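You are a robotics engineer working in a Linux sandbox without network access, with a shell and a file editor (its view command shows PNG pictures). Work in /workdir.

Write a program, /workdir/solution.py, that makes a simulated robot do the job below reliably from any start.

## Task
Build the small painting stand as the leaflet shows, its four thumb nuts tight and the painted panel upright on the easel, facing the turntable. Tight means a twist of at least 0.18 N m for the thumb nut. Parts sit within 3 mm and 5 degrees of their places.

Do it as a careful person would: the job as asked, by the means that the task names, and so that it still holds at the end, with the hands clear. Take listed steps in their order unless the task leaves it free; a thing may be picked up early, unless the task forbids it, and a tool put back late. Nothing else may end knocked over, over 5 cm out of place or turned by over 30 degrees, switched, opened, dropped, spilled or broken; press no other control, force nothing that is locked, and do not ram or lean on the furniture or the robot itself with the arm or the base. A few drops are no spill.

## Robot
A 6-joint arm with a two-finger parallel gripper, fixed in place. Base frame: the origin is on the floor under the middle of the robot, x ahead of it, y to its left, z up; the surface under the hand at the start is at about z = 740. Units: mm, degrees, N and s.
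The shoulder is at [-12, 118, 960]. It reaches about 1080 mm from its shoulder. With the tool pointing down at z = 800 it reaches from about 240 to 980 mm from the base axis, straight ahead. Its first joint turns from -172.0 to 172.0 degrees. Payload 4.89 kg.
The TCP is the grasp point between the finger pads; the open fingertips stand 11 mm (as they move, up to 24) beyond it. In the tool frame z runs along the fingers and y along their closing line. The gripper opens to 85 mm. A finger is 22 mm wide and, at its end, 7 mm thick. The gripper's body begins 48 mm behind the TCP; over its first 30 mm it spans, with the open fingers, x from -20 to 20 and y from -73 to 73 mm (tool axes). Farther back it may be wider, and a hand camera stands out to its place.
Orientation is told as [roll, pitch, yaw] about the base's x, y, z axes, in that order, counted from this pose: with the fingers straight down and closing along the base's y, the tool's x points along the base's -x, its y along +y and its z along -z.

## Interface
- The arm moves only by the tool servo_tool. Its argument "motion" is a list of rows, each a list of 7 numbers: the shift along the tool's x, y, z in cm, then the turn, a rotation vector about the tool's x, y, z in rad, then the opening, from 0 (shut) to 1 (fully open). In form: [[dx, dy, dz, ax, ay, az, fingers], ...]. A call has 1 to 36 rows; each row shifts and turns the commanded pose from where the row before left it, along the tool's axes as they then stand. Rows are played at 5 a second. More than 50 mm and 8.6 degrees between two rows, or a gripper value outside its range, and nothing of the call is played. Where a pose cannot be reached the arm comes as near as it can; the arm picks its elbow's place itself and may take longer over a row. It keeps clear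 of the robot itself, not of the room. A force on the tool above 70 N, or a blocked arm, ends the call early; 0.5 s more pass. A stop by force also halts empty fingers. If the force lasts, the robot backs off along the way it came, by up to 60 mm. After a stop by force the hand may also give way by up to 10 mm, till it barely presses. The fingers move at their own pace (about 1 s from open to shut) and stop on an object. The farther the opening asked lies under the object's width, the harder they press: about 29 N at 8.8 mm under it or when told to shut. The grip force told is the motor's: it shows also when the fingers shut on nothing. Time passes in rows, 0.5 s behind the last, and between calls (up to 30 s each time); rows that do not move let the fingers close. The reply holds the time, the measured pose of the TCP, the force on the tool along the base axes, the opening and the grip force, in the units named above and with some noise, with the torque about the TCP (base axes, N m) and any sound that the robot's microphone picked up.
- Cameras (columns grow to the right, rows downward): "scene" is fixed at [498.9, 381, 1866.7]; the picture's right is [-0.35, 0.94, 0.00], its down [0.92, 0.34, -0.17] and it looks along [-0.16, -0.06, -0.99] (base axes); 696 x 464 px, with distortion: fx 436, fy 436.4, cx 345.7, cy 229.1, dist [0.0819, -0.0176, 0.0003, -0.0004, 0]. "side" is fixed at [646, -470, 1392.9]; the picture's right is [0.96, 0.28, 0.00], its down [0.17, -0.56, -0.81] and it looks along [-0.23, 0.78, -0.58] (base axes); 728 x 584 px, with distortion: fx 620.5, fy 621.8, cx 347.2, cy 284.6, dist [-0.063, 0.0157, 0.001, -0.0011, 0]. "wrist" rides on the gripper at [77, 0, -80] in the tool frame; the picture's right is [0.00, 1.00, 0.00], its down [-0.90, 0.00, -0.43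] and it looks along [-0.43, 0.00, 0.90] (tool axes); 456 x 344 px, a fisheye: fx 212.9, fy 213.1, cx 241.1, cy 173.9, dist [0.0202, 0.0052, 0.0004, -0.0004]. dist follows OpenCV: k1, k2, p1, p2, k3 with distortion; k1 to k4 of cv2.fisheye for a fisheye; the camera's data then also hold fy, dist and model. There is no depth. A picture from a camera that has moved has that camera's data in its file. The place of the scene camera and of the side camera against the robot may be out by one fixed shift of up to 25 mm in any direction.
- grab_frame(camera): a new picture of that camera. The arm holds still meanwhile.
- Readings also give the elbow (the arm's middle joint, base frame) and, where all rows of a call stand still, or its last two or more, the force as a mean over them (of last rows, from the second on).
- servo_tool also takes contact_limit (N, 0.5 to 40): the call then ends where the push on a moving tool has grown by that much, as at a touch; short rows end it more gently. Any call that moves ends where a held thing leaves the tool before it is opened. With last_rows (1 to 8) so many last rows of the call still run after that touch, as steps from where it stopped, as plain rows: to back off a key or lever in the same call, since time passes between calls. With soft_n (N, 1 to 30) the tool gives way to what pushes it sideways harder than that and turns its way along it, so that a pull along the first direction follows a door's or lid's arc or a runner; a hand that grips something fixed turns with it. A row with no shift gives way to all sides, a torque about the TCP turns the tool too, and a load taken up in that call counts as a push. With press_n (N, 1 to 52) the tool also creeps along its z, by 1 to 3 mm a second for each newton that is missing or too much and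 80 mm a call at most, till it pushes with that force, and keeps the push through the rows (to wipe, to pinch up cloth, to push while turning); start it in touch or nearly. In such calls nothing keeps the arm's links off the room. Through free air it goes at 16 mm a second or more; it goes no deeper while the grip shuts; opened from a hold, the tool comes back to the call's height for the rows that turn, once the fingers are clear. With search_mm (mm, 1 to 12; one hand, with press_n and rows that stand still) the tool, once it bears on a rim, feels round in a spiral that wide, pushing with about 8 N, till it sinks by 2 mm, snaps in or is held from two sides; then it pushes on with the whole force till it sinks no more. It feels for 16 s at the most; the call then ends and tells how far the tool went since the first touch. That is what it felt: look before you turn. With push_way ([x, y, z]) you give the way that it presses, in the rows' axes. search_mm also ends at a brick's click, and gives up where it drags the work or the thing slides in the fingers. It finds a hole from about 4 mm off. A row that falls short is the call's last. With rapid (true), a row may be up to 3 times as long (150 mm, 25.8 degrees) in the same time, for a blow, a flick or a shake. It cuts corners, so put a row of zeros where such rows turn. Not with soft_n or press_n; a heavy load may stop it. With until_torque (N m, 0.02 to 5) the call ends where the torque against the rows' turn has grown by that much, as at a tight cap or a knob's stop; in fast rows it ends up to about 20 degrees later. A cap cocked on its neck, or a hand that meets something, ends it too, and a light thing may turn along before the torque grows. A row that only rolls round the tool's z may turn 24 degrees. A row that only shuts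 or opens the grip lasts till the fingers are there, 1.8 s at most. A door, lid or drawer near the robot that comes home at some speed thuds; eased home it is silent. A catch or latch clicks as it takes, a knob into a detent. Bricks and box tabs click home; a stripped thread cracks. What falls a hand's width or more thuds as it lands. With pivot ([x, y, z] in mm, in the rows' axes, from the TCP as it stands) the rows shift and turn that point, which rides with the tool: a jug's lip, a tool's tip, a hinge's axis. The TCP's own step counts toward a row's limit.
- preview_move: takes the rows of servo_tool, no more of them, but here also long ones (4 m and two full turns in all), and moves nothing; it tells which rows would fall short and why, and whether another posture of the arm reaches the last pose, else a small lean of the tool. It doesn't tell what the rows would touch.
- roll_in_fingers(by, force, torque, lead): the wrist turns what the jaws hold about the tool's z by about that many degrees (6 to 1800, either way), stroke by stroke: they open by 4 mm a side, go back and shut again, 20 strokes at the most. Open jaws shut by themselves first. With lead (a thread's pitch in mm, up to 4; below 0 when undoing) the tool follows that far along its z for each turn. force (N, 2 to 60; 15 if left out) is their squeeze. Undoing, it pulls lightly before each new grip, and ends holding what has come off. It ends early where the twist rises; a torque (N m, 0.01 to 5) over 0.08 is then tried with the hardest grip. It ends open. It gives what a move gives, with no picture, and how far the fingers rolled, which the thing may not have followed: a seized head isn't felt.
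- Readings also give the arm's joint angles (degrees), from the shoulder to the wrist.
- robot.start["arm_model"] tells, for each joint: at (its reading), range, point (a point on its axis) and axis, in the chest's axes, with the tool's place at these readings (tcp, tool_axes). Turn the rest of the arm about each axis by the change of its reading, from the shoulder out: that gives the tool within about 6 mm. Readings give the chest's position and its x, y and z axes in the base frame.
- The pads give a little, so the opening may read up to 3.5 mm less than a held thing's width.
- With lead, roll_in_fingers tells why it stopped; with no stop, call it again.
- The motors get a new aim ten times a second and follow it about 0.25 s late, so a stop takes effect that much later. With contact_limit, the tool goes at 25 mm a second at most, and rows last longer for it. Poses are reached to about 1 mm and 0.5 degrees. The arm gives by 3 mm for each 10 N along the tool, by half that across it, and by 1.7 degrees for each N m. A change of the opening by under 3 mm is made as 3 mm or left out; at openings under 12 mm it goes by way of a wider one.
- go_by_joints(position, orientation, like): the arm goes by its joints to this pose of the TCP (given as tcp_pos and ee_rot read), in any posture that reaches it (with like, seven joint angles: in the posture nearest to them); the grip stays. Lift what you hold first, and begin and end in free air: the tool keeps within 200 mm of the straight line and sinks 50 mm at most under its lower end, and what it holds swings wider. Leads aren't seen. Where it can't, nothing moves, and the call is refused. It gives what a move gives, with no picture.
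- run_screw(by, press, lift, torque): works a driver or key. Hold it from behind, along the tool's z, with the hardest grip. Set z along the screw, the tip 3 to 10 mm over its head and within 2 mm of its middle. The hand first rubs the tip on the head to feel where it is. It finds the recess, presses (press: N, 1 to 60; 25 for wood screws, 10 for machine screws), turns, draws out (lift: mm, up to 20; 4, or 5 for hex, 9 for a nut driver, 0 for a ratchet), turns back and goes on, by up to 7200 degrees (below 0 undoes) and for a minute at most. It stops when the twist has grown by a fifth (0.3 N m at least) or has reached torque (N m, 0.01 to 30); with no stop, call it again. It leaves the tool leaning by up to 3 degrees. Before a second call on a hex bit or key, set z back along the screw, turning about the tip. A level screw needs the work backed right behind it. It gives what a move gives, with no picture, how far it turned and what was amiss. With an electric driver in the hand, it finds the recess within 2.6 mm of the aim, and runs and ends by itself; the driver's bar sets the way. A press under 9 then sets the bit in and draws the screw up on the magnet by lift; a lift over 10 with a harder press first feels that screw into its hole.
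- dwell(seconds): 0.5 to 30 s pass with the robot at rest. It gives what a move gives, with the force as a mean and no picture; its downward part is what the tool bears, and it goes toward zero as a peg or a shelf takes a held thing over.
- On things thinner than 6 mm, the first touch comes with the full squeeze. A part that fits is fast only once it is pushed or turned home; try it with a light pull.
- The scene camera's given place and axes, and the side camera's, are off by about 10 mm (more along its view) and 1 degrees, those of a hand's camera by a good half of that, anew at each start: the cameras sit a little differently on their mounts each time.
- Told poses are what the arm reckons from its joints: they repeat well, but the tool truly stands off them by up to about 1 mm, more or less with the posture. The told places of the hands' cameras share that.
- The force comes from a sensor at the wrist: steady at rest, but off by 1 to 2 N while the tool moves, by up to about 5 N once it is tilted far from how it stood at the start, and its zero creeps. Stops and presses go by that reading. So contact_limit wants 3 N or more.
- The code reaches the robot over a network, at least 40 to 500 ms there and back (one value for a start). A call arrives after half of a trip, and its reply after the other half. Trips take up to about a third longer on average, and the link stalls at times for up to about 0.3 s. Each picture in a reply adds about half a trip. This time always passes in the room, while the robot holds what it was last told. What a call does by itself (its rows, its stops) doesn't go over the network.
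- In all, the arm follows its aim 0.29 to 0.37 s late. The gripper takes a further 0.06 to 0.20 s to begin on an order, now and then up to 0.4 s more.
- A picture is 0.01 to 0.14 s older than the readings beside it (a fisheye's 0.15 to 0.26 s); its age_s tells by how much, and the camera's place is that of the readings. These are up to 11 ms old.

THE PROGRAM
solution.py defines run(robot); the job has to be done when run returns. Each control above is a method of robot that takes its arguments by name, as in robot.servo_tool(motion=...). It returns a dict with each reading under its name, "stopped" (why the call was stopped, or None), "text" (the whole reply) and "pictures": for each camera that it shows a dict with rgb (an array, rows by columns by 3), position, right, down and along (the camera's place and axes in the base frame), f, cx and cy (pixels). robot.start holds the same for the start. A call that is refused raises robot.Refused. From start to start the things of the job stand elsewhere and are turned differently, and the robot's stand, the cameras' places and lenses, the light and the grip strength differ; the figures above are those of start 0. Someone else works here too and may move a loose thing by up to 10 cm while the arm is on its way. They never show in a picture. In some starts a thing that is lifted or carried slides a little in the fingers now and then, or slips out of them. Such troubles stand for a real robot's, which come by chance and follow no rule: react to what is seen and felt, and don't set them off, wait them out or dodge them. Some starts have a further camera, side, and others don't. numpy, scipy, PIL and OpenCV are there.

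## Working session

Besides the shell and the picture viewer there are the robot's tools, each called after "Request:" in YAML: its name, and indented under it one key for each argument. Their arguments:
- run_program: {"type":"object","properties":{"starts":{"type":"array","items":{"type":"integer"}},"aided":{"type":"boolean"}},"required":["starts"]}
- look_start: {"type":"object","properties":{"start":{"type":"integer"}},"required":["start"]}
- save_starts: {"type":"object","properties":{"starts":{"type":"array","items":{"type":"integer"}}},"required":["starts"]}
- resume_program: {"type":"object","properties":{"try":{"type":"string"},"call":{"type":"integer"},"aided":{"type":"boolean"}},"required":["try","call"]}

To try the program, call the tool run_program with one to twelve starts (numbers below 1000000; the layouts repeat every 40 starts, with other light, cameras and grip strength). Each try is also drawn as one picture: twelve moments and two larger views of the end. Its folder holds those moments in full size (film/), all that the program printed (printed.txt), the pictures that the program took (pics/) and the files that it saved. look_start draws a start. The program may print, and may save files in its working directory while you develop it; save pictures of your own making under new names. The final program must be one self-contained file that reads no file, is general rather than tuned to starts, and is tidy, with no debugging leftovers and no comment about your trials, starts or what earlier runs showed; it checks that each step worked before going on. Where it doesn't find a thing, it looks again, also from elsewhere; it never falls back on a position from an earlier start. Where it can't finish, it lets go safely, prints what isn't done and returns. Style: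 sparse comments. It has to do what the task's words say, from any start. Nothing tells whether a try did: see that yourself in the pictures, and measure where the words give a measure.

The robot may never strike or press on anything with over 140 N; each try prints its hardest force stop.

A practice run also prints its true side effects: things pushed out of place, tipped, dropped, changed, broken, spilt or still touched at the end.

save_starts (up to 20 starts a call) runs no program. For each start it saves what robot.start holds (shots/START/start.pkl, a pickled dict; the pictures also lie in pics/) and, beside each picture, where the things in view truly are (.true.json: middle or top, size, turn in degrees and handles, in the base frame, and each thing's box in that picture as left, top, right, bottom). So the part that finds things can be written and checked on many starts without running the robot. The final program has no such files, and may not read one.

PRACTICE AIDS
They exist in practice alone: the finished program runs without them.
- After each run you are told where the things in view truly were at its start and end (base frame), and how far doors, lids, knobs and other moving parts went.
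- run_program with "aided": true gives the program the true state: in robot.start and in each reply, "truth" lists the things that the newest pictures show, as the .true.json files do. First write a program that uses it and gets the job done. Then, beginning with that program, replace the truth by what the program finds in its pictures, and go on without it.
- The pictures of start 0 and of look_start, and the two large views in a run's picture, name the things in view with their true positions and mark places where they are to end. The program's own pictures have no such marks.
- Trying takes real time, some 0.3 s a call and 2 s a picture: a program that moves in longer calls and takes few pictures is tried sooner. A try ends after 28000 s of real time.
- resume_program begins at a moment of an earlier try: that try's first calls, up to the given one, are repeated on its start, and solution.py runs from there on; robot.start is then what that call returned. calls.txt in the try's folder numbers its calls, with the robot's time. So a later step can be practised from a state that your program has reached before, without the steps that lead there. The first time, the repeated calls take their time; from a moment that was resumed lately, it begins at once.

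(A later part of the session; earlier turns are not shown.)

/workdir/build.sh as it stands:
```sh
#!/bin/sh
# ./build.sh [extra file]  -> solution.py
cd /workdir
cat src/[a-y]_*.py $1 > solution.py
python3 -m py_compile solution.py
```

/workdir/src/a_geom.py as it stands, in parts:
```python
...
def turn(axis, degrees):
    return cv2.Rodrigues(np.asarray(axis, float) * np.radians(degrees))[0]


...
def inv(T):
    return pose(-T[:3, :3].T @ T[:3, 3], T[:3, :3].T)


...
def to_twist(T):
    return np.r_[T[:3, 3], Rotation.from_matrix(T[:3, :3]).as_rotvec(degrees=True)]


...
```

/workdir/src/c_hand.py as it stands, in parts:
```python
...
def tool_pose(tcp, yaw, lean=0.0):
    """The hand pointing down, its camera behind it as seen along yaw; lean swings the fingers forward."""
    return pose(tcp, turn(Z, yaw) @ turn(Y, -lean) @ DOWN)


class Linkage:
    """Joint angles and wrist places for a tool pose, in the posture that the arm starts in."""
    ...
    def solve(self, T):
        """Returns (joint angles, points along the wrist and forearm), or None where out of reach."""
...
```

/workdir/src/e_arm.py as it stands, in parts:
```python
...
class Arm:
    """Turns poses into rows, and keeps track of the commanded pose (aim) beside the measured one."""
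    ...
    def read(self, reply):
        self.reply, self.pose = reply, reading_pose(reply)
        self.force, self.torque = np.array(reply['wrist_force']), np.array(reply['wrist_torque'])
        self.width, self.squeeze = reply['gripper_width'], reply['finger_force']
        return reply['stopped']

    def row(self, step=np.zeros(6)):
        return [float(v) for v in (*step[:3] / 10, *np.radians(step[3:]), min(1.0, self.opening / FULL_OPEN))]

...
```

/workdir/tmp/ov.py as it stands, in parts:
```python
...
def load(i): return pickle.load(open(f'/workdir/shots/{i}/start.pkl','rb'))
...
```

```bash
cd /workdir && cat > tmp/exp3.py <<'EOF'
import pickle,time
np.set_printoptions(suppress=True,precision=1,linewidth=170)
def run(robot):
    a=Arm(robot)
    def prev(poses):
        st=[a.aim]+poses
        r=robot.preview_move(motion=[a.row(to_twist(inv(p)@q)) for p,q in zip(st,st[1:])])
        return r
    print(robot.start['arm_model'])
    first=True
    for az in (45,65,0,90):
      for z in (800,950,1100,1250):
        rs=list(range(520,230,-20))
        P=[tool_pose((r*np.cos(np.radians(az)),r*np.sin(np.radians(az)),z),az) for r in rs]
        t=time.time(); r=prev(P)
        if first: print(r.keys()); first=False
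        print(az,z,round(time.time()-t,2),r['text'][:300].replace('\n',' | '))
        print('   ',[None if a.linkage.solve(T) is None else a.linkage.solve(T)[0][1:3].round().tolist() for T in P[::2]])
    print(a.linkage.solve(a.pose)[0],robot.start['joint angles'])
EOF
./build.sh tmp/exp3.py
```

```text
(no output)
```

Request:
run_program:
  starts: [0]

```text
start 0: the program ran to its end; ended at 5 s after 16 calls; force stops 0; side effects: none; picture: runs/009_start0/film.png
truly, at the start (base frame, mm): steel base plate middle [374.0, 311.0, 772.0], turned 123.0 degrees; truss rib middle [499.0, 173.0, 768.0], turned -36.0 degrees; truss rib middle [532.0, 150.0, 768.0], turned -36.0 degrees; deck plate middle [272.0, 532.0, 758.0], turned -46.0 degrees; ring arm middle [750.0, 117.0, 757.0], turned -45.0 degrees; easel cheek middle [568.0, 131.0, 812.0], turned -36.0 degrees; easel cheek middle [600.0, 108.0, 812.0], turned -36.0 degrees; cross bar middle [579.0, 497.0, 751.0], turned -28.0 degrees; cross bar middle [639.0, 264.0, 762.0], turned -36.0 degrees; small turntable middle [114.0, 464.0, 750.0], turned 26.0 degrees; rinse cup middle [163.0, 612.0, 778.0], turned 38.0 degrees; palette dish middle [255.0, 809.0, 749.0], turned 57.0 degrees; painted panel middle [665.0, 301.0, 834.0], turned -36.0 degrees; thumb nut middle [0.0, 492.0, 748.0], turned 96.0 degrees; thumb nut middle [148.0, 341.0, 748.0], turned -49.0 degrees; thumb nut middle [433.0, 520.0, 748.0], turned -143.0 degrees
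truly, at the end (base frame, mm): steel base plate middle [374.0, 311.0, 772.0], turned 123.0 degrees; truss rib middle [499.0, 173.0, 768.0], turned -36.0 degrees; truss rib middle [532.0, 150.0, 768.0], turned -36.0 degrees; deck plate middle [272.0, 532.0, 758.0], turned -46.0 degrees; ring arm middle [750.0, 117.0, 757.0], turned -45.0 degrees; easel cheek middle [568.0, 131.0, 812.0], turned -36.0 degrees; easel cheek middle [600.0, 108.0, 812.0], turned -36.0 degrees; cross bar middle [579.0, 497.0, 751.0], turned -28.0 degrees; cross bar middle [639.0, 264.0, 762.0], turned -36.0 degrees; small turntable middle [114.0, 464.0, 750.0], turned 26.0 degrees; rinse cup middle [163.0, 612.0, 778.0], turned 38.0 degrees; palette dish middle [255.0, 809.0, 749.0], turned 57.0 degrees; painted panel middle [665.0, 301.0, 834.0], turned -36.0 degrees; thumb nut middle [0.0, 492.0, 748.0], turned 96.0 degrees; thumb nut middle [148.0, 341.0, 748.0], turned -49.0 degrees; thumb nut middle [433.0, 520.0, 748.0], turned -143.0 degrees
would fall short: row 11, 12, 13, 14, 15 (row 11: the arm would meet the robot's body; short by 4.0 mm and 0.0 degrees; no clear posture reaches the last pose from here; it does with the tool turned by [-15.0, 0.0, 0.0] degrees about the base axes)
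    [[17.0, 129.0], [12.0, 136.0], [8.0, 142.0], [3.0, 148.0], [-3.0, 154.0], [-11.0, 160.0], None, None]
0 950 0.41 would fall short: row 15 (row 15: the arm would meet the robot's body; short by 10.0 mm and 0.0 degrees; no clear posture reaches the last pose from here; it does with the tool turned by [-15.0, 0.0, 0.0] degrees about the base axes)
    [[-0.0, 120.0], [-6.0, 125.0], [-12.0, 130.0], [-19.0, 135.0], [-27.0, 139.0], [-37.0, 143.0], [-48.0, 146.0], None]
0 1100 0.37 every row is in reach
    [[-7.0, 103.0], [-13.0, 107.0], [-19.0, 112.0], [-25.0, 115.0], [-32.0, 119.0], [-39.0, 121.0], [-46.0, 123.0], None]
0 1250 0.38 every row is in reach
    [[-5.0, 79.0], [-10.0, 84.0], [-16.0, 88.0], [-21.0, 91.0], [-27.0, 94.0], [-33.0, 96.0], [-38.0, 98.0], None]
90 800 0.46 would fall short: row 15 (row 15: the arm would meet the robot's body; short by 18.0 mm and 0.0 degrees; no clear posture reaches the last pose from here; it does with the tool turned by [0.0, -15.0, 0.0] degrees about the base axes)
    [[23.0, 119.0], [19.0, 126.0], [15.0, 132.0], [11.0, 138.0], [6.0, 144.0], [1.0, 150.0], [-5.0, 156.0], None]
90 950 0.57 would fall short: row 9, 10, 11, 12, 13, 14, 15 (row 9: the arm would meet the robot's body; short by 5.0 mm and 0.0 degrees; no clear posture reaches the last pose from here; it does with the tool turned by [0.0, -15.0, 0.0] degrees about the base axes)
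    [[8.0, 110.0], [3.0, 116.0], [-2.0, 122.0], [-8.0, 127.0], [-15.0, 132.0], [-22.0, 137.0], [-30.0, 140.0], [-40.0, 144.0]]
90 1100 0.56 would fall short: row 7, 8, 9, 10, 11, 12, 13, 14, 15 (row 7: the arm would meet the robot's body; short by 10.0 mm and 0.0 degrees; another posture of the arm reaches the last pose)
    [[2.0, 94.0], [-3.0, 100.0], [-9.0, 105.0], [-15.0, 109.0], [-21.0, 113.0], [-27.0, 117.0], [-34.0, 120.0], [-41.0, 122.0]]
90 1250 0.56 would fall short: row 8, 9, 10, 11, 12, 13, 14, 15 (row 8: the arm would meet the robot's body; short by 11.0 mm and 0.0 degrees; another posture of the arm reaches the last pose)
    [[4.0, 70.0], [-2.0, 76.0], [-7.0, 81.0], [-13.0, 85.0], [-18.0, 89.0], [-23.0, 92.0], [-29.0, 95.0], [-34.0, 97.0]]
[ 31.5  -3.2 107.8 104.6  89.9  31.6] [31.6, -3.2, 0.0, 107.8, 104.6, 90.0, 31.6]
```

```bash
cd /workdir && head -22 runs/009_start0/printed.txt | cut -c1-1200; python3 - <<'EOF'
import pickle,numpy as np
for i in range(0,40,3):
    s=pickle.load(open(f'/workdir/shots/{i}/start.pkl','rb'))
    m=s['arm_model']; print(i,s['chest position'],m['point'][0],m['point'][1],s['tcp_pos'],s['joint angles'])
EOF
```

```text
{'at': [31.55, -3.23, 0.0, 107.81, 104.61, 89.96, 31.61], 'range': [[-170.0, 170.0], [-95.0, 112.0], [0.0, 0.0], [2.0, 164.0], [-66.0, 273.0], [-170.0, 170.0], [-175.0, 175.0]], 'point': [[60.0, 0.0, 0.0], [-12.2, 117.6, 0.0], [-12.2, 117.6, 0.0], [35.9, -6.6, 424.3], [359.2, 191.9, 325.7], [292.8, 300.2, 325.7], [378.0, 352.6, 225.7]], 'axis': [[0.0, 0.0, 1.0], [-0.5233, 0.8522, 0.0], [0.0, 0.0, 0.0], [-0.5233, 0.8522, 0.0], [0.5233, -0.8522, 0.0], [-0.8522, -0.5233, -0.0006], [0.0001, 0.001, -1.0]], 'slides': [False, False, False, False, False, False, False], 'tcp': [378.0, 352.7, 83.7], 'tool_axes': [[-1.0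, 0.001, -0.0001], [0.001, 1.0, 0.001], [0.0001, 0.001, -1.0]]}
dict_keys(['stopped', 'text', 'would fall short', 'pictures'])
45 800 0.46 would fall short: row 13, 14, 15 (row 13: the arm would meet the robot's body; short by 23.0 mm and 0.0 degrees; another posture of the arm reaches the last pose)
    [[19.0, 126.0], [14.0, 133.0], [10.0, 139.0], [6.0, 145.0], [0.0, 151.0], [-6.0, 157.0], None, None]
45 950 0.39 every row is in reach
    [[3.0, 117.0], [-3.0, 122.0], [-9.0, 128.0], [-16.0, 133.0], [-23.0, 137.0], [-32.0, 141.0], [-42.0, 144.0], [-53.0, 146.0]]
45 1100 0.37 every row is in reach
    [[-4.0, 100.0], [-10.0, 105.0], [-16.0, 110.0], [-22.0, 114.0], [-28.0, 117.0], [-35.0, 120.0], [-42.0, 122.0], [-50.0, 124.0]]
45 1250 0.39 every row is in reach
    [[-2.0, 76.0], [-8.0, 81.0], [-13.0, 86.0], [-19.0, 89.0], [-24.0, 93.0], [-30.0, 95.0], [-35.0, 97.0], [-41.0, 98.0]]
65 800 0.43 would fall short: row 13, 14, 15 (row 13: the arm would meet the robot's body; short by 4.0 mm and 0.0 degrees; another posture of the arm reaches the last pose)
    [[20.0, 123.0], [16.0, 130.0], [12.0, 136.0], [8.0, 142.0], [3.0, 148.0], [-3.0, 154.0], [-11.0, 160.0], None]
65 950 0.48 would fall short: row 9, 10, 11, 12, 13, 14, 15 (row 9: the arm would meet the robot's body; short by 19.0 mm and 0.0 degrees; no clear posture reaches the last pose from here; it does with the tool turned by [6.0, 14.0, 0.0] degrees about the base axes)
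    [[5.0, 114.0], [-0.0, 120.0], [-6.0, 125.0], [-13.0, 130.0], [-20.0, 135.0], [-27.0, 139.0], [-37.0, 143.0], [-47.0, 146.0]]
65 1100 0.54 would fall short: row 7, 8, 9, 10, 11, 12, 13, 14, 15 (row 7: the arm would meet the robot's body; short by 19.0 mm and 0.0 degrees; no clear posture reaches the last pose from here; it does with the tool turned by [-6.0, -14.0, 0.0] degrees about the base axes)
    [[-1.0, 98.0], [-7.0, 103.0], [-13.0, 108.0], [-19.0, 112.0], [-25.0, 116.0], [-32.0, 119.0], [-39.0, 121.0], [-46.0, 123.0]]
65 1250 0.47 would fall short: row 8, 9, 10, 11, 12, 13, 14, 15 (row 8: the arm would meet the robot's body; short by 20.0 mm and 0.0 degrees; another posture of the arm reaches the last pose)
    [[0.0, 74.0], [-5.0, 79.0], [-11.0, 84.0], [-16.0, 88.0], [-22.0, 91.0], [-27.0, 94.0], [-32.0, 96.0], [-38.0, 98.0]]
0 800 0.44 would fall short: row 11, 12, 13, 14, 15 (row 11: the arm would meet the robot's body; short by 4.0 mm and 0.0 degrees; no clear posture reaches the last pose from here; it does with the tool turned by [-15.0, 0.0, 0.0] degrees about the base axes)
    [[17.0, 129.0], [12.0, 136.0], [8.0, 142.0], [3.0, 148.0], [-3.0, 154.0], [-11.0, 160.0], None, None]
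0 950 0.41 would fall short: row 15 (row 15: the arm would meet the robot's body; short by 10.0 mm and 0.0 degrees; no clear posture reaches the last pose from here; it does with the tool turned by [-15.0, 0.0, 0.0] degrees about the base axes)
    [[-0.0, 120.0], [-6.0, 125.0], [-12.0, 130.0], [-19.0, 135.0], [-27.0, 139.0], [-37.0, 143.0], [-48.0, 146.0], None]
0 [0.0, 0.0, 960.1] [60.0, 0.0, 0.0] [-12.2, 117.6, 0.0] [378.1, 352.8, 1043.7] [31.6, -3.2, 0.0, 107.8, 104.6, 90.0, 31.6]
3 [0.1, 0.1, 960.1] [60.0, 0.0, 0.0] [-56.9, 73.4, 0.0] [253.3, 559.6, 1032.9] [57.9, 13.2, 0.0, 91.4, 104.7, 90.0, 57.9]
6 [-0.0, 0.0, 960.1] [60.0, 0.0, 0.0] [-35.0, 100.1, 0.0] [398.1, 505.2, 1077.3] [43.5, 14.2, 0.0, 83.5, 97.8, 90.1, 43.5]
9 [0.1, 0.1, 960.0] [60.0, 0.0, 0.0] [-45.7, 88.8, 0.0] [236.3, 418.2, 1043.6] [50.0, -6.3, 0.0, 110.6, 104.3, 90.0, 50.0]
12 [0.1, 0.0, 959.8] [60.0, 0.0, 0.0] [-47.2, 86.9, 0.0] [298.4, 506.9, 1040.3] [50.9, 8.7, 0.0, 95.8, 104.5, 90.0, 50.6]
15 [0.1, -0.0, 960.0] [60.0, 0.0, 0.0] [97.1, 132.9, 0.0] [584.5, -6.6, 1088.0] [-15.6, 2.6, 0.0, 95.4, 97.9, 90.0, -15.5]
18 [-0.1, -0.1, 960.0] [60.0, 0.0, 0.0] [-10.9, 118.4, 0.0] [443.7, 386.2, 1089.4] [30.9, 5.3, 0.0, 92.4, 97.7, 89.9, 31.1]
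21 [-0.1, 0.1, 960.2] [60.0, 0.0, 0.0] [60.0, 138.0, 0.0] [538.4, 133.9, 1060.3] [0.0, -0.7, 0.0, 102.8, 102.2, 90.0, 0.0]
24 [-0.1, -0.0, 960.0] [60.0, 0.0, 0.0] [-28.9, 105.6, 0.0] [317.1, 391.6, 996.1] [40.1, -2.0, 0.0, 113.9, 112.0, 90.0, 40.1]
27 [0.0, -0.3, 959.9] [60.0, 0.0, 0.0] [-77.1, 15.8, 0.0] [-18.1, 492.1, 1030.7] [83.4, 0.5, 0.0, 106.1, 106.8, 90.0, 83.3]
30 [0.1, -0.0, 959.9] [60.0, 0.0, 0.0] [4.7, 126.4, 0.0] [504.5, 341.5, 1025.6] [23.6, 9.3, 0.0, 97.2, 106.5, 89.9, 23.7]
33 [-0.1, 0.0, 959.9] [60.0, 0.0, 0.0] [-70.8, 44.1, 0.0] [112.5, 575.1, 1035.4] [71.4, 11.2, 0.0, 93.5, 104.7, 90.0, 71.4]
36 [-0.0, -0.0, 960.0] [60.0, 0.0, 0.0] [-27.7, 106.5, 0.0] [272.0, 349.2, 1024.7] [39.5, -12.3, 0.0, 118.3, 105.8, 89.8, 39.5]
39 [-0.0, 0.1, 959.9] [60.0, 0.0, 0.0] [-36.8, 98.4, 0.0] [248.2, 373.1, 1013.6] [44.5, -10.3, 0.0, 118.5, 108.1, 90.1, 44.6]
```

View /workdir/start0/pics/000_side.png

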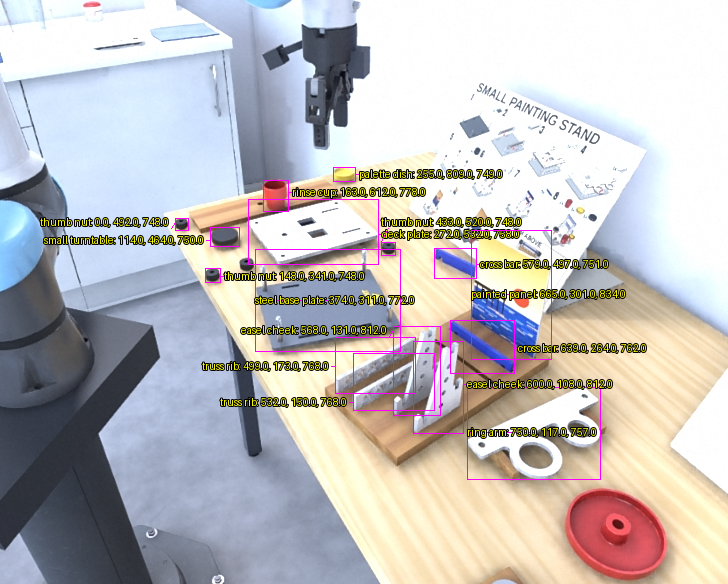

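```bash
cd /workdir && python3 - <<'EOF'
import pickle,numpy as np,cv2
ims=[]
for i in (15,21,27,33):
    s=pickle.load(open(f'/workdir/shots/{i}/start.pkl','rb'))
    p=s['pictures']['scene']; print(i,p['position'],p['rgb'].shape,list(s['pictures']))
    ims.append(cv2.resize(p['rgb'][:,:,::-1],(696,464)))
cv2.imwrite('tmp/a.png',np.vstack([np.hstack(ims[:2]),np.hstack(ims[2:])]))
EOF
```

```text
15 [ 182.9  264.5 1849.6] (464, 696, 3) ['scene', 'wrist', 'side']
21 [ 115.6  441.3 1806.4] (464, 696, 3) ['scene', 'wrist', 'side']
27 [  68.6  360.1 1845.3] (464, 696, 3) ['scene', 'wrist', 'side']
33 [ 421.2  659.2 2214. ] (464, 696, 3) ['scene', 'wrist', 'side']
```

View /workdir/tmp/a.png

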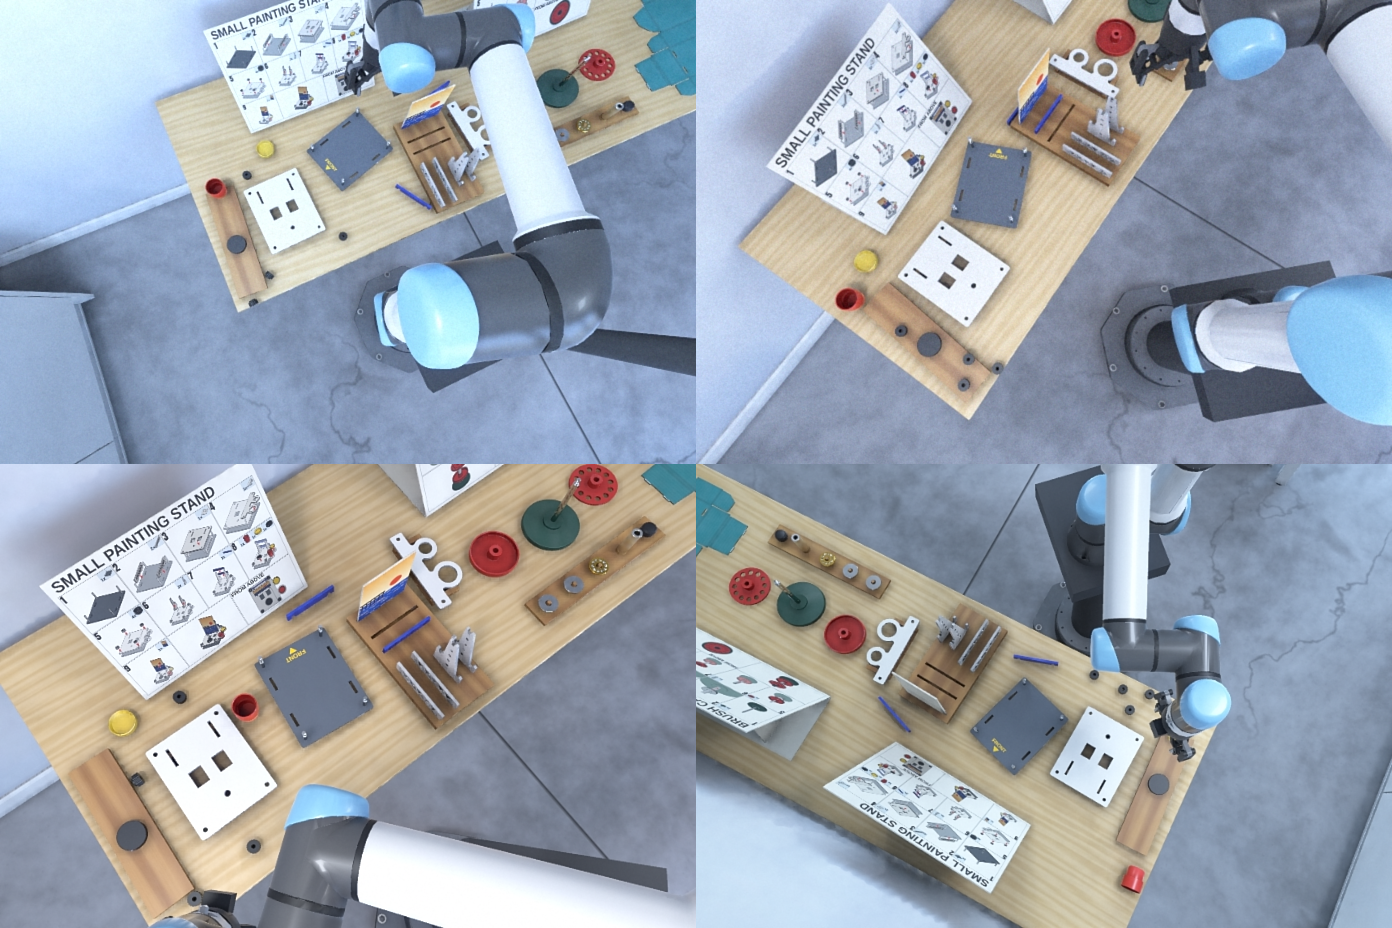

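```bash
cd /workdir && cat > tmp/exp3.py <<'EOF'
import pickle,time,re
def run(robot):
    a=Arm(robot); t0=time.time()
    def prev(poses):
        st=[a.aim]+poses
        return robot.preview_move(motion=[a.row(to_twist(inv(p)@q)) for p,q in zip(st,st[1:])])
    out=[]
    for az in range(-20,131,15):
      for z in (790,880,1000,1150):
       for dy in (0,90,-90):
        rs=list(range(500,230,-10))
        P=[tool_pose((r*np.cos(np.radians(az)),r*np.sin(np.radians(az)),z),az+dy) for r in rs]
        if dy and z!=790: continue
        r=prev(P)
        out.append((az,z,dy,P,r['would fall short'],r['text']))
    pickle.dump(out,open('prev.pkl','wb'))
    print(time.time()-t0, t0)
EOF
./build.sh tmp/exp3.py
```

```text
(no output)
```

Request:
run_program:
  starts: [0,15,27]

```text
start 0: the program crashed; ended at 2 s after 5 calls; force stops 0; side effects: none; picture: runs/010_start0/film.png
truly, at the start (base frame, mm): steel base plate middle [374.0, 311.0, 772.0], turned 123.0 degrees; truss rib middle [499.0, 173.0, 768.0], turned -36.0 degrees; truss rib middle [532.0, 150.0, 768.0], turned -36.0 degrees; deck plate middle [272.0, 532.0, 758.0], turned -46.0 degrees; ring arm middle [750.0, 117.0, 757.0], turned -45.0 degrees; easel cheek middle [568.0, 131.0, 812.0], turned -36.0 degrees; easel cheek middle [600.0, 108.0, 812.0], turned -36.0 degrees; cross bar middle [579.0, 497.0, 751.0], turned -28.0 degrees; cross bar middle [639.0, 264.0, 762.0], turned -36.0 degrees; small turntable middle [114.0, 464.0, 750.0], turned 26.0 degrees; rinse cup middle [163.0, 612.0, 778.0], turned 38.0 degrees; palette dish middle [255.0, 809.0, 749.0], turned 57.0 degrees; painted panel middle [665.0, 301.0, 834.0], turned -36.0 degrees; thumb nut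 middle [0.0, 492.0, 748.0], turned 96.0 degrees; thumb nut middle [148.0, 341.0, 748.0], turned -49.0 degrees; thumb nut middle [433.0, 520.0, 748.0], turned -143.0 degrees
truly, at the end (base frame, mm): steel base plate middle [374.0, 311.0, 772.0], turned 123.0 degrees; truss rib middle [499.0, 173.0, 768.0], turned -36.0 degrees; truss rib middle [532.0, 150.0, 768.0], turned -36.0 degrees; deck plate middle [272.0, 532.0, 758.0], turned -46.0 degrees; ring arm middle [750.0, 117.0, 757.0], turned -45.0 degrees; easel cheek middle [568.0, 131.0, 812.0], turned -36.0 degrees; easel cheek middle [600.0, 108.0, 812.0], turned -36.0 degrees; cross bar middle [579.0, 497.0, 751.0], turned -28.0 degrees; cross bar middle [639.0, 264.0, 762.0], turned -36.0 degrees; small turntable middle [114.0, 464.0, 750.0], turned 26.0 degrees; rinse cup middle [163.0, 612.0, 778.0], turned 38.0 degrees; palette dish middle [255.0, 809.0, 749.0], turned 57.0 degrees; painted panel middle [665.0, 301.0, 834.0], turned -36.0 degrees; thumb nut middle [0.0, 492.0, 748.0], turned 96.0 degrees; thumb nut middle [148.0, 341.0, 748.0], turned -49.0 degrees; thumb nut middle [433.0, 520.0, 748.0], turned -143.0 degrees
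Traceback (most recent call last):
  File "solution.py", line 662, in run
    out.append((az,z,dy,P,r['would fall short'],r['text']))
                          ~^^^^^^^^^^^^^^^^^^^^
KeyError: 'would fall short'

start 15: the program crashed; ended at 0 s after 5 calls; force stops 0; side effects: none; picture: runs/010_start15/film.png
truly, at the start (base frame, mm): steel base plate middle [595.0, 41.0, 772.0], turned -163.0 degrees; truss rib middle [385.0, -133.0, 768.0], turned -90.0 degrees; truss rib middle [386.0, -173.0, 768.0], turned -90.0 degrees; deck plate middle [496.0, 298.0, 758.0], turned -88.0 degrees; ring arm middle [504.0, -346.0, 757.0], turned -86.0 degrees; easel cheek middle [392.0, -213.0, 812.0], turned -90.0 degrees; easel cheek middle [392.0, -253.0, 812.0], turned -90.0 degrees; cross bar middle [380.0, -71.0, 751.0], turned 31.0 degrees; cross bar middle [658.0, -276.0, 751.0], turned 102.0 degrees; small turntable middle [457.0, 461.0, 754.0], turned -94.0 degrees; rinse cup middle [626.0, 450.0, 778.0], turned -97.0 degrees; palette dish middle [699.0, 277.0, 749.0], turned -120.0 degrees; painted panel middle [586.0, -192.0, 834.0], turned -90.0 degrees; thumb nut middle [356.0, 171.0, 748.0], turned -139.0 degrees; thumb nut middle [644.0, 359.0, 748.0], turned 105.0 degrees; thumb nut middle [286.0, 479.0, 753.0], turned 93.0 degrees
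truly, at the end (base frame, mm): steel base plate middle [595.0, 41.0, 772.0], turned -163.0 degrees; truss rib middle [385.0, -133.0, 768.0], turned -90.0 degrees; truss rib middle [386.0, -173.0, 768.0], turned -90.0 degrees; deck plate middle [496.0, 298.0, 758.0], turned -88.0 degrees; ring arm middle [504.0, -346.0, 757.0], turned -86.0 degrees; easel cheek middle [392.0, -213.0, 812.0], turned -90.0 degrees; easel cheek middle [392.0, -253.0, 812.0], turned -90.0 degrees; cross bar middle [380.0, -71.0, 751.0], turned 31.0 degrees; cross bar middle [658.0, -276.0, 751.0], turned 102.0 degrees; small turntable middle [457.0, 461.0, 754.0], turned -94.0 degrees; rinse cup middle [626.0, 450.0, 778.0], turned -97.0 degrees; palette dish middle [699.0, 277.0, 749.0], turned -120.0 degrees; painted panel middle [586.0, -192.0, 834.0], turned -90.0 degrees; thumb nut middle [356.0, 171.0, 748.0], turned -139.0 degrees; thumb nut middle [644.0, 359.0, 748.0], turned 105.0 degrees; thumb nut middle [286.0, 479.0, 753.0], turned 93.0 degrees
Traceback (most recent call last):
  File "solution.py", line 662, in run
    out.append((az,z,dy,P,r['would fall short'],r['text']))
                          ~^^^^^^^^^^^^^^^^^^^^
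KeyError: 'would fall short'

start 27: the program crashed; ended at 3 s after 23 calls; force stops 0; side effects: none; picture: runs/010_start27/film.png
truly, at the start (base frame, mm): steel base plate middle [427.0, 461.0, 772.0], turned 129.0 degrees; truss rib middle [439.0, 242.0, 768.0], turned -45.0 degrees; truss rib middle [468.0, 214.0, 768.0], turned -45.0 degrees; deck plate middle [225.0, 631.0, 758.0], turned -45.0 degrees; ring arm middle [743.0, 243.0, 757.0], turned -51.0 degrees; easel cheek middle [500.0, 189.0, 812.0], turned -45.0 degrees; easel cheek middle [528.0, 161.0, 812.0], turned -45.0 degrees; cross bar middle [563.0, 280.0, 762.0], turned -45.0 degrees; cross bar middle [614.0, 496.0, 751.0], turned -46.0 degrees; small turntable middle [85.0, 749.0, 754.0], turned -46.0 degrees; rinse cup middle [354.0, 585.0, 766.0], turned -135.0 degrees; palette dish middle [294.0, 826.0, 749.0], turned 35.0 degrees; painted panel middle [624.0, 341.0, 834.0], turned -45.0 degrees; thumb nut middle [-9.0, 611.0, 748.0], turned 29.0 degrees; thumb nut middle [94.0, 523.0, 748.0], turned 153.0 degrees; thumb nut middle [363.0, 728.0, 748.0], turned -59.0 degrees
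truly, at the end (base frame, mm): steel base plate middle [427.0, 461.0, 772.0], turned 129.0 degrees; truss rib middle [439.0, 242.0, 768.0], turned -45.0 degrees; truss rib middle [468.0, 214.0, 768.0], turned -45.0 degrees; deck plate middle [225.0, 631.0, 758.0], turned -45.0 degrees; ring arm middle [743.0, 243.0, 757.0], turned -51.0 degrees; easel cheek middle [500.0, 189.0, 812.0], turned -45.0 degrees; easel cheek middle [528.0, 161.0, 812.0], turned -45.0 degrees; cross bar middle [563.0, 280.0, 762.0], turned -45.0 degrees; cross bar middle [614.0, 496.0, 751.0], turned -46.0 degrees; small turntable middle [85.0, 749.0, 754.0], turned -46.0 degrees; rinse cup middle [354.0, 585.0, 766.0], turned -135.0 degrees; palette dish middle [294.0, 826.0, 749.0], turned 35.0 degrees; painted panel middle [624.0, 341.0, 834.0], turned -45.0 degrees; thumb nut middle [-9.0, 611.0, 748.0], turned 29.0 degrees; thumb nut middle [94.0, 523.0, 748.0], turned 153.0 degrees; thumb nut middle [363.0, 728.0, 748.0], turned -59.0 degrees
Traceback (most recent call last):
  File "solution.py", line 662, in run
    out.append((az,z,dy,P,r['would fall short'],r['text']))
                          ~^^^^^^^^^^^^^^^^^^^^
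KeyError: 'would fall short'
```

```bash
cd /workdir && sed -i "s/r\['would fall short'\]/r.get('would fall short')/" tmp/exp3.py && ./build.sh tmp/exp3.py
```

```text
(no output)
```

Request:
run_program:
  starts: [0,15]

```text
start 0: the program ran to its end; ended at 23 s after 66 calls; force stops 0; side effects: none; picture: runs/011_start0/film.png
truly, at the start (base frame, mm): steel base plate middle [374.0, 311.0, 772.0], turned 123.0 degrees; truss rib middle [499.0, 173.0, 768.0], turned -36.0 degrees; truss rib middle [532.0, 150.0, 768.0], turned -36.0 degrees; deck plate middle [272.0, 532.0, 758.0], turned -46.0 degrees; ring arm middle [750.0, 117.0, 757.0], turned -45.0 degrees; easel cheek middle [568.0, 131.0, 812.0], turned -36.0 degrees; easel cheek middle [600.0, 108.0, 812.0], turned -36.0 degrees; cross bar middle [579.0, 497.0, 751.0], turned -28.0 degrees; cross bar middle [639.0, 264.0, 762.0], turned -36.0 degrees; small turntable middle [114.0, 464.0, 750.0], turned 26.0 degrees; rinse cup middle [163.0, 612.0, 778.0], turned 38.0 degrees; palette dish middle [255.0, 809.0, 749.0], turned 57.0 degrees; painted panel middle [665.0, 301.0, 834.0], turned -36.0 degrees; thumb nut middle [0.0, 492.0, 748.0], turned 96.0 degrees; thumb nut middle [148.0, 341.0, 748.0], turned -49.0 degrees; thumb nut middle [433.0, 520.0, 748.0], turned -143.0 degrees
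truly, at the end (base frame, mm): steel base plate middle [374.0, 311.0, 772.0], turned 123.0 degrees; truss rib middle [499.0, 173.0, 768.0], turned -36.0 degrees; truss rib middle [532.0, 150.0, 768.0], turned -36.0 degrees; deck plate middle [272.0, 532.0, 758.0], turned -46.0 degrees; ring arm middle [750.0, 117.0, 757.0], turned -45.0 degrees; easel cheek middle [568.0, 131.0, 812.0], turned -36.0 degrees; easel cheek middle [600.0, 108.0, 812.0], turned -36.0 degrees; cross bar middle [579.0, 497.0, 751.0], turned -28.0 degrees; cross bar middle [639.0, 264.0, 762.0], turned -36.0 degrees; small turntable middle [114.0, 464.0, 750.0], turned 26.0 degrees; rinse cup middle [163.0, 612.0, 778.0], turned 38.0 degrees; palette dish middle [255.0, 809.0, 749.0], turned 57.0 degrees; painted panel middle [665.0, 301.0, 834.0], turned -36.0 degrees; thumb nut middle [0.0, 492.0, 748.0], turned 96.0 degrees; thumb nut middle [148.0, 341.0, 748.0], turned -49.0 degrees; thumb nut middle [433.0, 520.0, 748.0], turned -143.0 degrees
62.53329873085022 1798188493.509692

start 15: the program ran to its end; ended at 5 s after 66 calls; force stops 0; side effects: none; picture: runs/011_start15/film.png
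truly, at the start (base frame, mm): steel base plate middle [595.0, 41.0, 772.0], turned -163.0 degrees; truss rib middle [385.0, -133.0, 768.0], turned -90.0 degrees; truss rib middle [386.0, -173.0, 768.0], turned -90.0 degrees; deck plate middle [496.0, 298.0, 758.0], turned -88.0 degrees; ring arm middle [504.0, -346.0, 757.0], turned -86.0 degrees; easel cheek middle [392.0, -213.0, 812.0], turned -90.0 degrees; easel cheek middle [392.0, -253.0, 812.0], turned -90.0 degrees; cross bar middle [380.0, -71.0, 751.0], turned 31.0 degrees; cross bar middle [658.0, -276.0, 751.0], turned 102.0 degrees; small turntable middle [457.0, 461.0, 754.0], turned -94.0 degrees; rinse cup middle [626.0, 450.0, 778.0], turned -97.0 degrees; palette dish middle [699.0, 277.0, 749.0], turned -120.0 degrees; painted panel middle [586.0, -192.0, 834.0], turned -90.0 degrees; thumb nut middle [356.0, 171.0, 748.0], turned -139.0 degrees; thumb nut middle [644.0, 359.0, 748.0], turned 105.0 degrees; thumb nut middle [286.0, 479.0, 753.0], turned 93.0 degrees
truly, at the end (base frame, mm): steel base plate middle [595.0, 41.0, 772.0], turned -163.0 degrees; truss rib middle [385.0, -133.0, 768.0], turned -90.0 degrees; truss rib middle [386.0, -173.0, 768.0], turned -90.0 degrees; deck plate middle [496.0, 298.0, 758.0], turned -88.0 degrees; ring arm middle [504.0, -346.0, 757.0], turned -86.0 degrees; easel cheek middle [392.0, -213.0, 812.0], turned -90.0 degrees; easel cheek middle [392.0, -253.0, 812.0], turned -90.0 degrees; cross bar middle [380.0, -71.0, 751.0], turned 31.0 degrees; cross bar middle [658.0, -276.0, 751.0], turned 102.0 degrees; small turntable middle [457.0, 461.0, 754.0], turned -94.0 degrees; rinse cup middle [626.0, 450.0, 778.0], turned -97.0 degrees; palette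 dish middle [699.0, 277.0, 749.0], turned -120.0 degrees; painted panel middle [586.0, -192.0, 834.0], turned -90.0 degrees; thumb nut middle [356.0, 171.0, 748.0], turned -139.0 degrees; thumb nut middle [644.0, 359.0, 748.0], turned 105.0 degrees; thumb nut middle [286.0, 479.0, 753.0], turned 93.0 degrees
66.46784949302673 1798188498.0760438
```

```bash
cd /workdir; cat > tmp/m1.py <<'EOF'
exec(open('/workdir/tmp/dev.py').read())
import re
for st in (0,15):
    s=pickle.load(open(f'/workdir/shots/{st}/start.pkl','rb')); L=Linkage(s)
    for az,z,dy,P,w,text in pickle.load(open(f'/workdir/runs/011_start{st}/prev.pkl','rb')):
        m=re.search(r'\(row (\d+): ([^;]*); short by ([\d.]+)',text)
        if not m: continue
        k=int(m.group(1))-1; r=500-10*k+float(m.group(3))
        T=tool_pose((r*np.cos(np.radians(az)),r*np.sin(np.radians(az)),z),az+dy); q=L.solve(T)
        if q is None: print(st,az,z,dy,r,m.group(2)[:30],None); continue
        q=q[0]; el=L.foot+L.upper*(np.sin(np.radians(q[1]))*turn(Z,q[0])[:,0]+np.cos(np.radians(q[1]))*Z)
        print(st,az,z,dy,r,m.group(2)[-12:],q.round()[[0,1,2,3,5]],el.round())
EOF
python3 tmp/m1.py
```

```text
0 -20 790 0 323.0 robot's body [-54.  -6. 159. 153. -34.] [  35.   35. 1383.]
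0 -20 790 90 323.0 robot's body [ -54.   -6.  159.  153. -124.] [  35.   35. 1383.]
0 -20 790 -90 323.0 robot's body [-54.  -6. 159. 153.  56.] [  35.   35. 1383.]
0 -20 880 0 252.0 robot's body [-69. -52. 157. 105. -49.] [ -60.  313. 1221.]
0 -5 790 0 328.0 robot's body [-36.  -6. 159. 154. -31.] [  26.   25. 1383.]
0 -5 790 90 328.0 robot's body [ -36.   -6.  159.  154. -121.] [  26.   25. 1383.]
0 -5 790 -90 328.0 robot's body [-36.  -6. 159. 154.  59.] [  26.   25. 1383.]
0 -5 880 0 254.0 robot's body [-50. -53. 157. 104. -45.] [-158.  261. 1215.]
0 10 790 0 326.0 robot's body [-18.  -6. 159. 153. -28.] [  18.   13. 1383.]
0 10 790 90 326.0 robot's body [ -18.   -6.  159.  153. -118.] [  18.   13. 1383.]
0 10 790 -90 326.0 robot's body [-18.  -6. 159. 153.  62.] [  18.   13. 1383.]
0 10 880 0 260.0 robot's body [-29. -50. 156. 106. -39.] [-226.  157. 1233.]
0 25 790 0 321.0 robot's body [  0.  -6. 159. 154. -25.] [  17.   -0. 1383.]
0 25 790 90 321.0 robot's body [   0.   -6.  159.  154. -115.] [  17.   -0. 1383.]
0 25 790 -90 321.0 robot's body [  0.  -6. 159. 154.  65.] [  17.   -0. 1383.]
0 25 880 0 261.0 robot's body [ -8. -47. 156. 109. -33.] [-248.   44. 1249.]
0 40 790 0 311.0 robot's body [ 18.  -6. 159. 154. -22.] [  19.  -13. 1383.]
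0 40 790 90 311.0 robot's body [  18.   -6.  159.  154. -112.] [  19.  -13. 1383.]
0 40 790 -90 311.0 robot's body [ 18.  -6. 159. 154.  68.] [  19.  -13. 1383.]
0 40 880 0 256.0 robot's body [ 12. -45. 156. 111. -28.] [-234.  -60. 1261.]
0 55 790 0 298.0 robot's body [ 36.  -6. 159. 154. -19.] [  25.  -25. 1383.]
0 55 790 90 298.0 robot's body [  36.   -6.  159.  154. -109.] [  25.  -25. 1383.]
0 55 790 -90 298.0 robot's body [ 36.  -6. 159. 154.  71.] [  25.  -25. 1383.]
0 55 880 0 329.0 robot's body [ 38. -20. 147. 127. -17.] [ -54.  -89. 1360.]
0 55 1000 0 395.0 robot's body [ 41. -18. 126. 108. -14.] [ -41.  -88. 1363.]
0 55 1150 0 415.0 robot's body [ 42. -18. 104.  86. -13.] [ -38.  -88. 1364.]
0 70 790 0 283.0 robot's body [ 52.  -6. 159. 154. -18.] [  34.  -33. 1383.]
0 70 790 90 283.0 robot's body [  52.   -6.  159.  154. -108.] [  34.  -33. 1383.]
0 70 790 -90 283.0 robot's body [ 52.  -6. 159. 154.  72.] [  34.  -33. 1383.]
0 70 880 0 331.0 robot's body [ 55. -16. 145. 129. -15.] [  -8.  -98. 1368.]
0 70 1000 0 396.0 robot's body [ 58. -16. 125. 109. -12.] [  -1.  -98. 1369.]
0 70 1150 0 416.0 robot's body [ 59. -16. 102.  87. -11.] [  -0.  -98. 1369.]
0 85 790 0 266.0 robot's body [ 68.  -6. 159. 154. -17.] [  44.  -40. 1383.]
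0 85 790 90 266.0 robot's body [  68.   -6.  159.  154. -107.] [  44.  -40. 1383.]
0 85 790 -90 266.0 robot's body [ 68.  -6. 159. 154.  73.] [  44.  -40. 1383.]
0 85 880 0 310.0 robot's body [ 71. -17. 146. 128. -14.] [  18. -120. 1366.]
0 85 1000 0 379.0 robot's body [ 73. -16. 125. 109. -12.] [  27. -112. 1369.]
0 85 1150 0 400.0 robot's body [ 74. -16. 102.  87. -11.] [  28. -111. 1369.]
0 100 790 0 251.0 robot's body [ 83.  -6. 159. 154. -17.] [  55.  -42. 1383.]
0 100 790 90 704.0 he shoulder) [ 94.  43.  84. 127. -96.] [  40.  291. 1269.]
0 100 790 -90 251.0 robot's body [ 83.  -6. 159. 154.  73.] [  55.  -42. 1383.]
0 100 880 0 328.0 robot's body [ 87. -11. 142. 131. -13.] [  56.  -81. 1377.]
0 100 1000 0 398.0 robot's body [ 89. -10. 121. 110. -11.] [  59.  -77. 1378.]
0 100 1150 0 421.0 robot's body [ 90. -10.  98.  88. -10.] [  60.  -77. 1378.]
0 115 790 90 743.0 he shoulder) [109.  50.  72. 121. -96.] [ -46.  306. 1236.]
0 115 880 0 342.0 robot's body [102.  -6. 138. 132. -13.] [  70.  -45. 1383.]
0 115 1000 0 418.0 robot's body [105.  -5. 116. 111. -10.] [  70.  -38. 1383.]
0 115 1150 0 444.0 robot's body [105.  -5.  94.  89. -10.] [  70.  -37. 1383.]
0 130 790 90 779.0 he shoulder) [124.  56.  59. 115. -96.] [-136.  293. 1197.]
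0 130 880 0 993.0 the arm would meet the robot's None
0 130 1000 0 1015.0 the arm would meet the robot's None
0 130 1150 0 1037.0 the arm would meet the robot's None
15 -20 790 0 324.0 robot's body [-54.  -6. 159. 153. -34.] [  35.   35. 1383.]
15 -20 790 90 324.0 robot's body [ -54.   -6.  159.  153. -124.] [  35.   35. 1383.]
15 -20 790 -90 324.0 robot's body [-54.  -6. 159. 153.  56.] [  35.   35. 1383.]
15 -20 880 0 252.0 robot's body [-69. -52. 157. 105. -49.] [ -60.  313. 1221.]
15 -5 790 0 328.0 robot's body [-36.  -6. 159. 153. -31.] [  26.   25. 1383.]
15 -5 790 90 328.0 robot's body [ -36.   -6.  159.  153. -121.] [  26.   25. 1383.]
15 -5 790 -90 328.0 robot's body [-36.  -6. 159. 153.  59.] [  26.   25. 1383.]
15 -5 880 0 254.0 robot's body [-50. -53. 157. 104. -45.] [-158.  262. 1214.]
15 10 790 0 326.0 robot's body [-18.  -6. 159. 153. -28.] [  18.   14. 1383.]
15 10 790 90 326.0 robot's body [ -18.   -6.  159.  153. -118.] [  18.   14. 1383.]
15 10 790 -90 326.0 robot's body [-18.  -6. 159. 153.  62.] [  18.   14. 1383.]
15 10 880 0 260.0 robot's body [-29. -50. 156. 106. -39.] [-226.  157. 1232.]
15 25 790 0 321.0 robot's body [  0.  -6. 159. 153. -25.] [  17.   -0. 1383.]
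15 25 790 90 321.0 robot's body [   0.   -6.  159.  153. -115.] [  17.   -0. 1383.]
15 25 790 -90 321.0 robot's body [  0.  -6. 159. 153.  65.] [  17.   -0. 1383.]
15 25 880 0 261.0 robot's body [ -8. -47. 156. 109. -33.] [-249.   44. 1249.]
15 40 790 0 311.0 robot's body [ 18.  -6. 159. 153. -22.] [  19.  -14. 1383.]
15 40 790 90 311.0 robot's body [  18.   -6.  159.  153. -112.] [  19.  -14. 1383.]
15 40 790 -90 311.0 robot's body [ 18.  -6. 159. 153.  68.] [  19.  -14. 1383.]
15 40 880 0 255.0 robot's body [ 11. -45. 156. 110. -29.] [-237.  -60. 1258.]
15 55 790 0 298.0 robot's body [ 36.  -6. 159. 153. -19.] [  25.  -25. 1383.]
15 55 790 90 298.0 robot's body [  36.   -6.  159.  153. -109.] [  25.  -25. 1383.]
15 55 790 -90 298.0 robot's body [ 36.  -6. 159. 153.  71.] [  25.  -25. 1383.]
15 55 880 0 329.0 robot's body [ 38. -20. 147. 127. -17.] [ -55.  -89. 1359.]
15 55 1000 0 395.0 robot's body [ 41. -18. 126. 108. -14.] [ -41.  -89. 1363.]
15 55 1150 0 415.0 robot's body [ 42. -18. 104.  86. -13.] [ -38.  -88. 1364.]
15 70 790 0 282.0 robot's body [ 52.  -6. 159. 153. -18.] [  33.  -35. 1383.]
15 70 790 90 282.0 robot's body [  52.   -6.  159.  153. -108.] [  33.  -35. 1383.]
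15 70 790 -90 282.0 robot's body [ 52.  -6. 159. 153.  72.] [  33.  -35. 1383.]
15 70 880 0 331.0 robot's body [ 55. -16. 145. 129. -15.] [  -8.  -98. 1368.]
15 70 1000 0 395.0 robot's body [ 58. -16. 125. 109. -12.] [  -2.  -99. 1369.]
15 70 1150 0 416.0 robot's body [ 59. -16. 102.  87. -11.] [  -0.  -98. 1369.]
15 85 790 0 266.0 robot's body [ 68.  -6. 159. 153. -17.] [  44.  -40. 1383.]
15 85 790 90 266.0 robot's body [  68.   -6.  159.  153. -107.] [  44.  -40. 1383.]
15 85 790 -90 266.0 robot's body [ 68.  -6. 159. 153.  73.] [  44.  -40. 1383.]
15 85 880 0 310.0 robot's body [ 71. -17. 146. 128. -14.] [  18. -120. 1366.]
15 85 1000 0 784.0 robot's body [80. 41. 55. 96. -5.] [ 111.  275. 1280.]
15 85 1150 0 797.0 robot's body [80. 49. 17. 67. -5.] [ 118.  317. 1237.]
15 100 790 0 905.0 robot's body [95. 78. 14. 92. -5.] [  22.  414. 1048.]
15 100 790 90 905.0 robot's body [ 95.  78.  14.  92. -95.] [  22.  414. 1048.]
15 100 790 -90 905.0 robot's body [95. 78. 14. 92. 85.] [  22.  414. 1048.]
15 100 880 0 904.0 the arm would meet the robot's None
15 100 1000 0 900.0 the arm would meet the robot's None
15 100 1150 0 899.0 the arm would meet the robot's None
15 115 790 0 989.0 the arm would meet the robot's None
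15 115 790 90 989.0 the arm would meet the robot's None
15 115 790 -90 989.0 the arm would meet the robot's None
15 115 880 0 979.0 the arm would meet the robot's None
15 115 1000 0 971.0 the arm would meet the robot's None
15 115 1150 0 968.0 the arm would meet the robot's None
15 130 790 0 998.0 the arm would meet the robot's None
15 130 790 90 1069.0 the arm would meet the robot's None
15 130 790 -90 998.0 the arm would meet the robot's None
15 130 880 0 986.0 the arm would meet the robot's None
15 130 1000 0 980.0 the arm would meet the robot's None
15 130 1150 0 983.0 the arm would meet the robot's None
```

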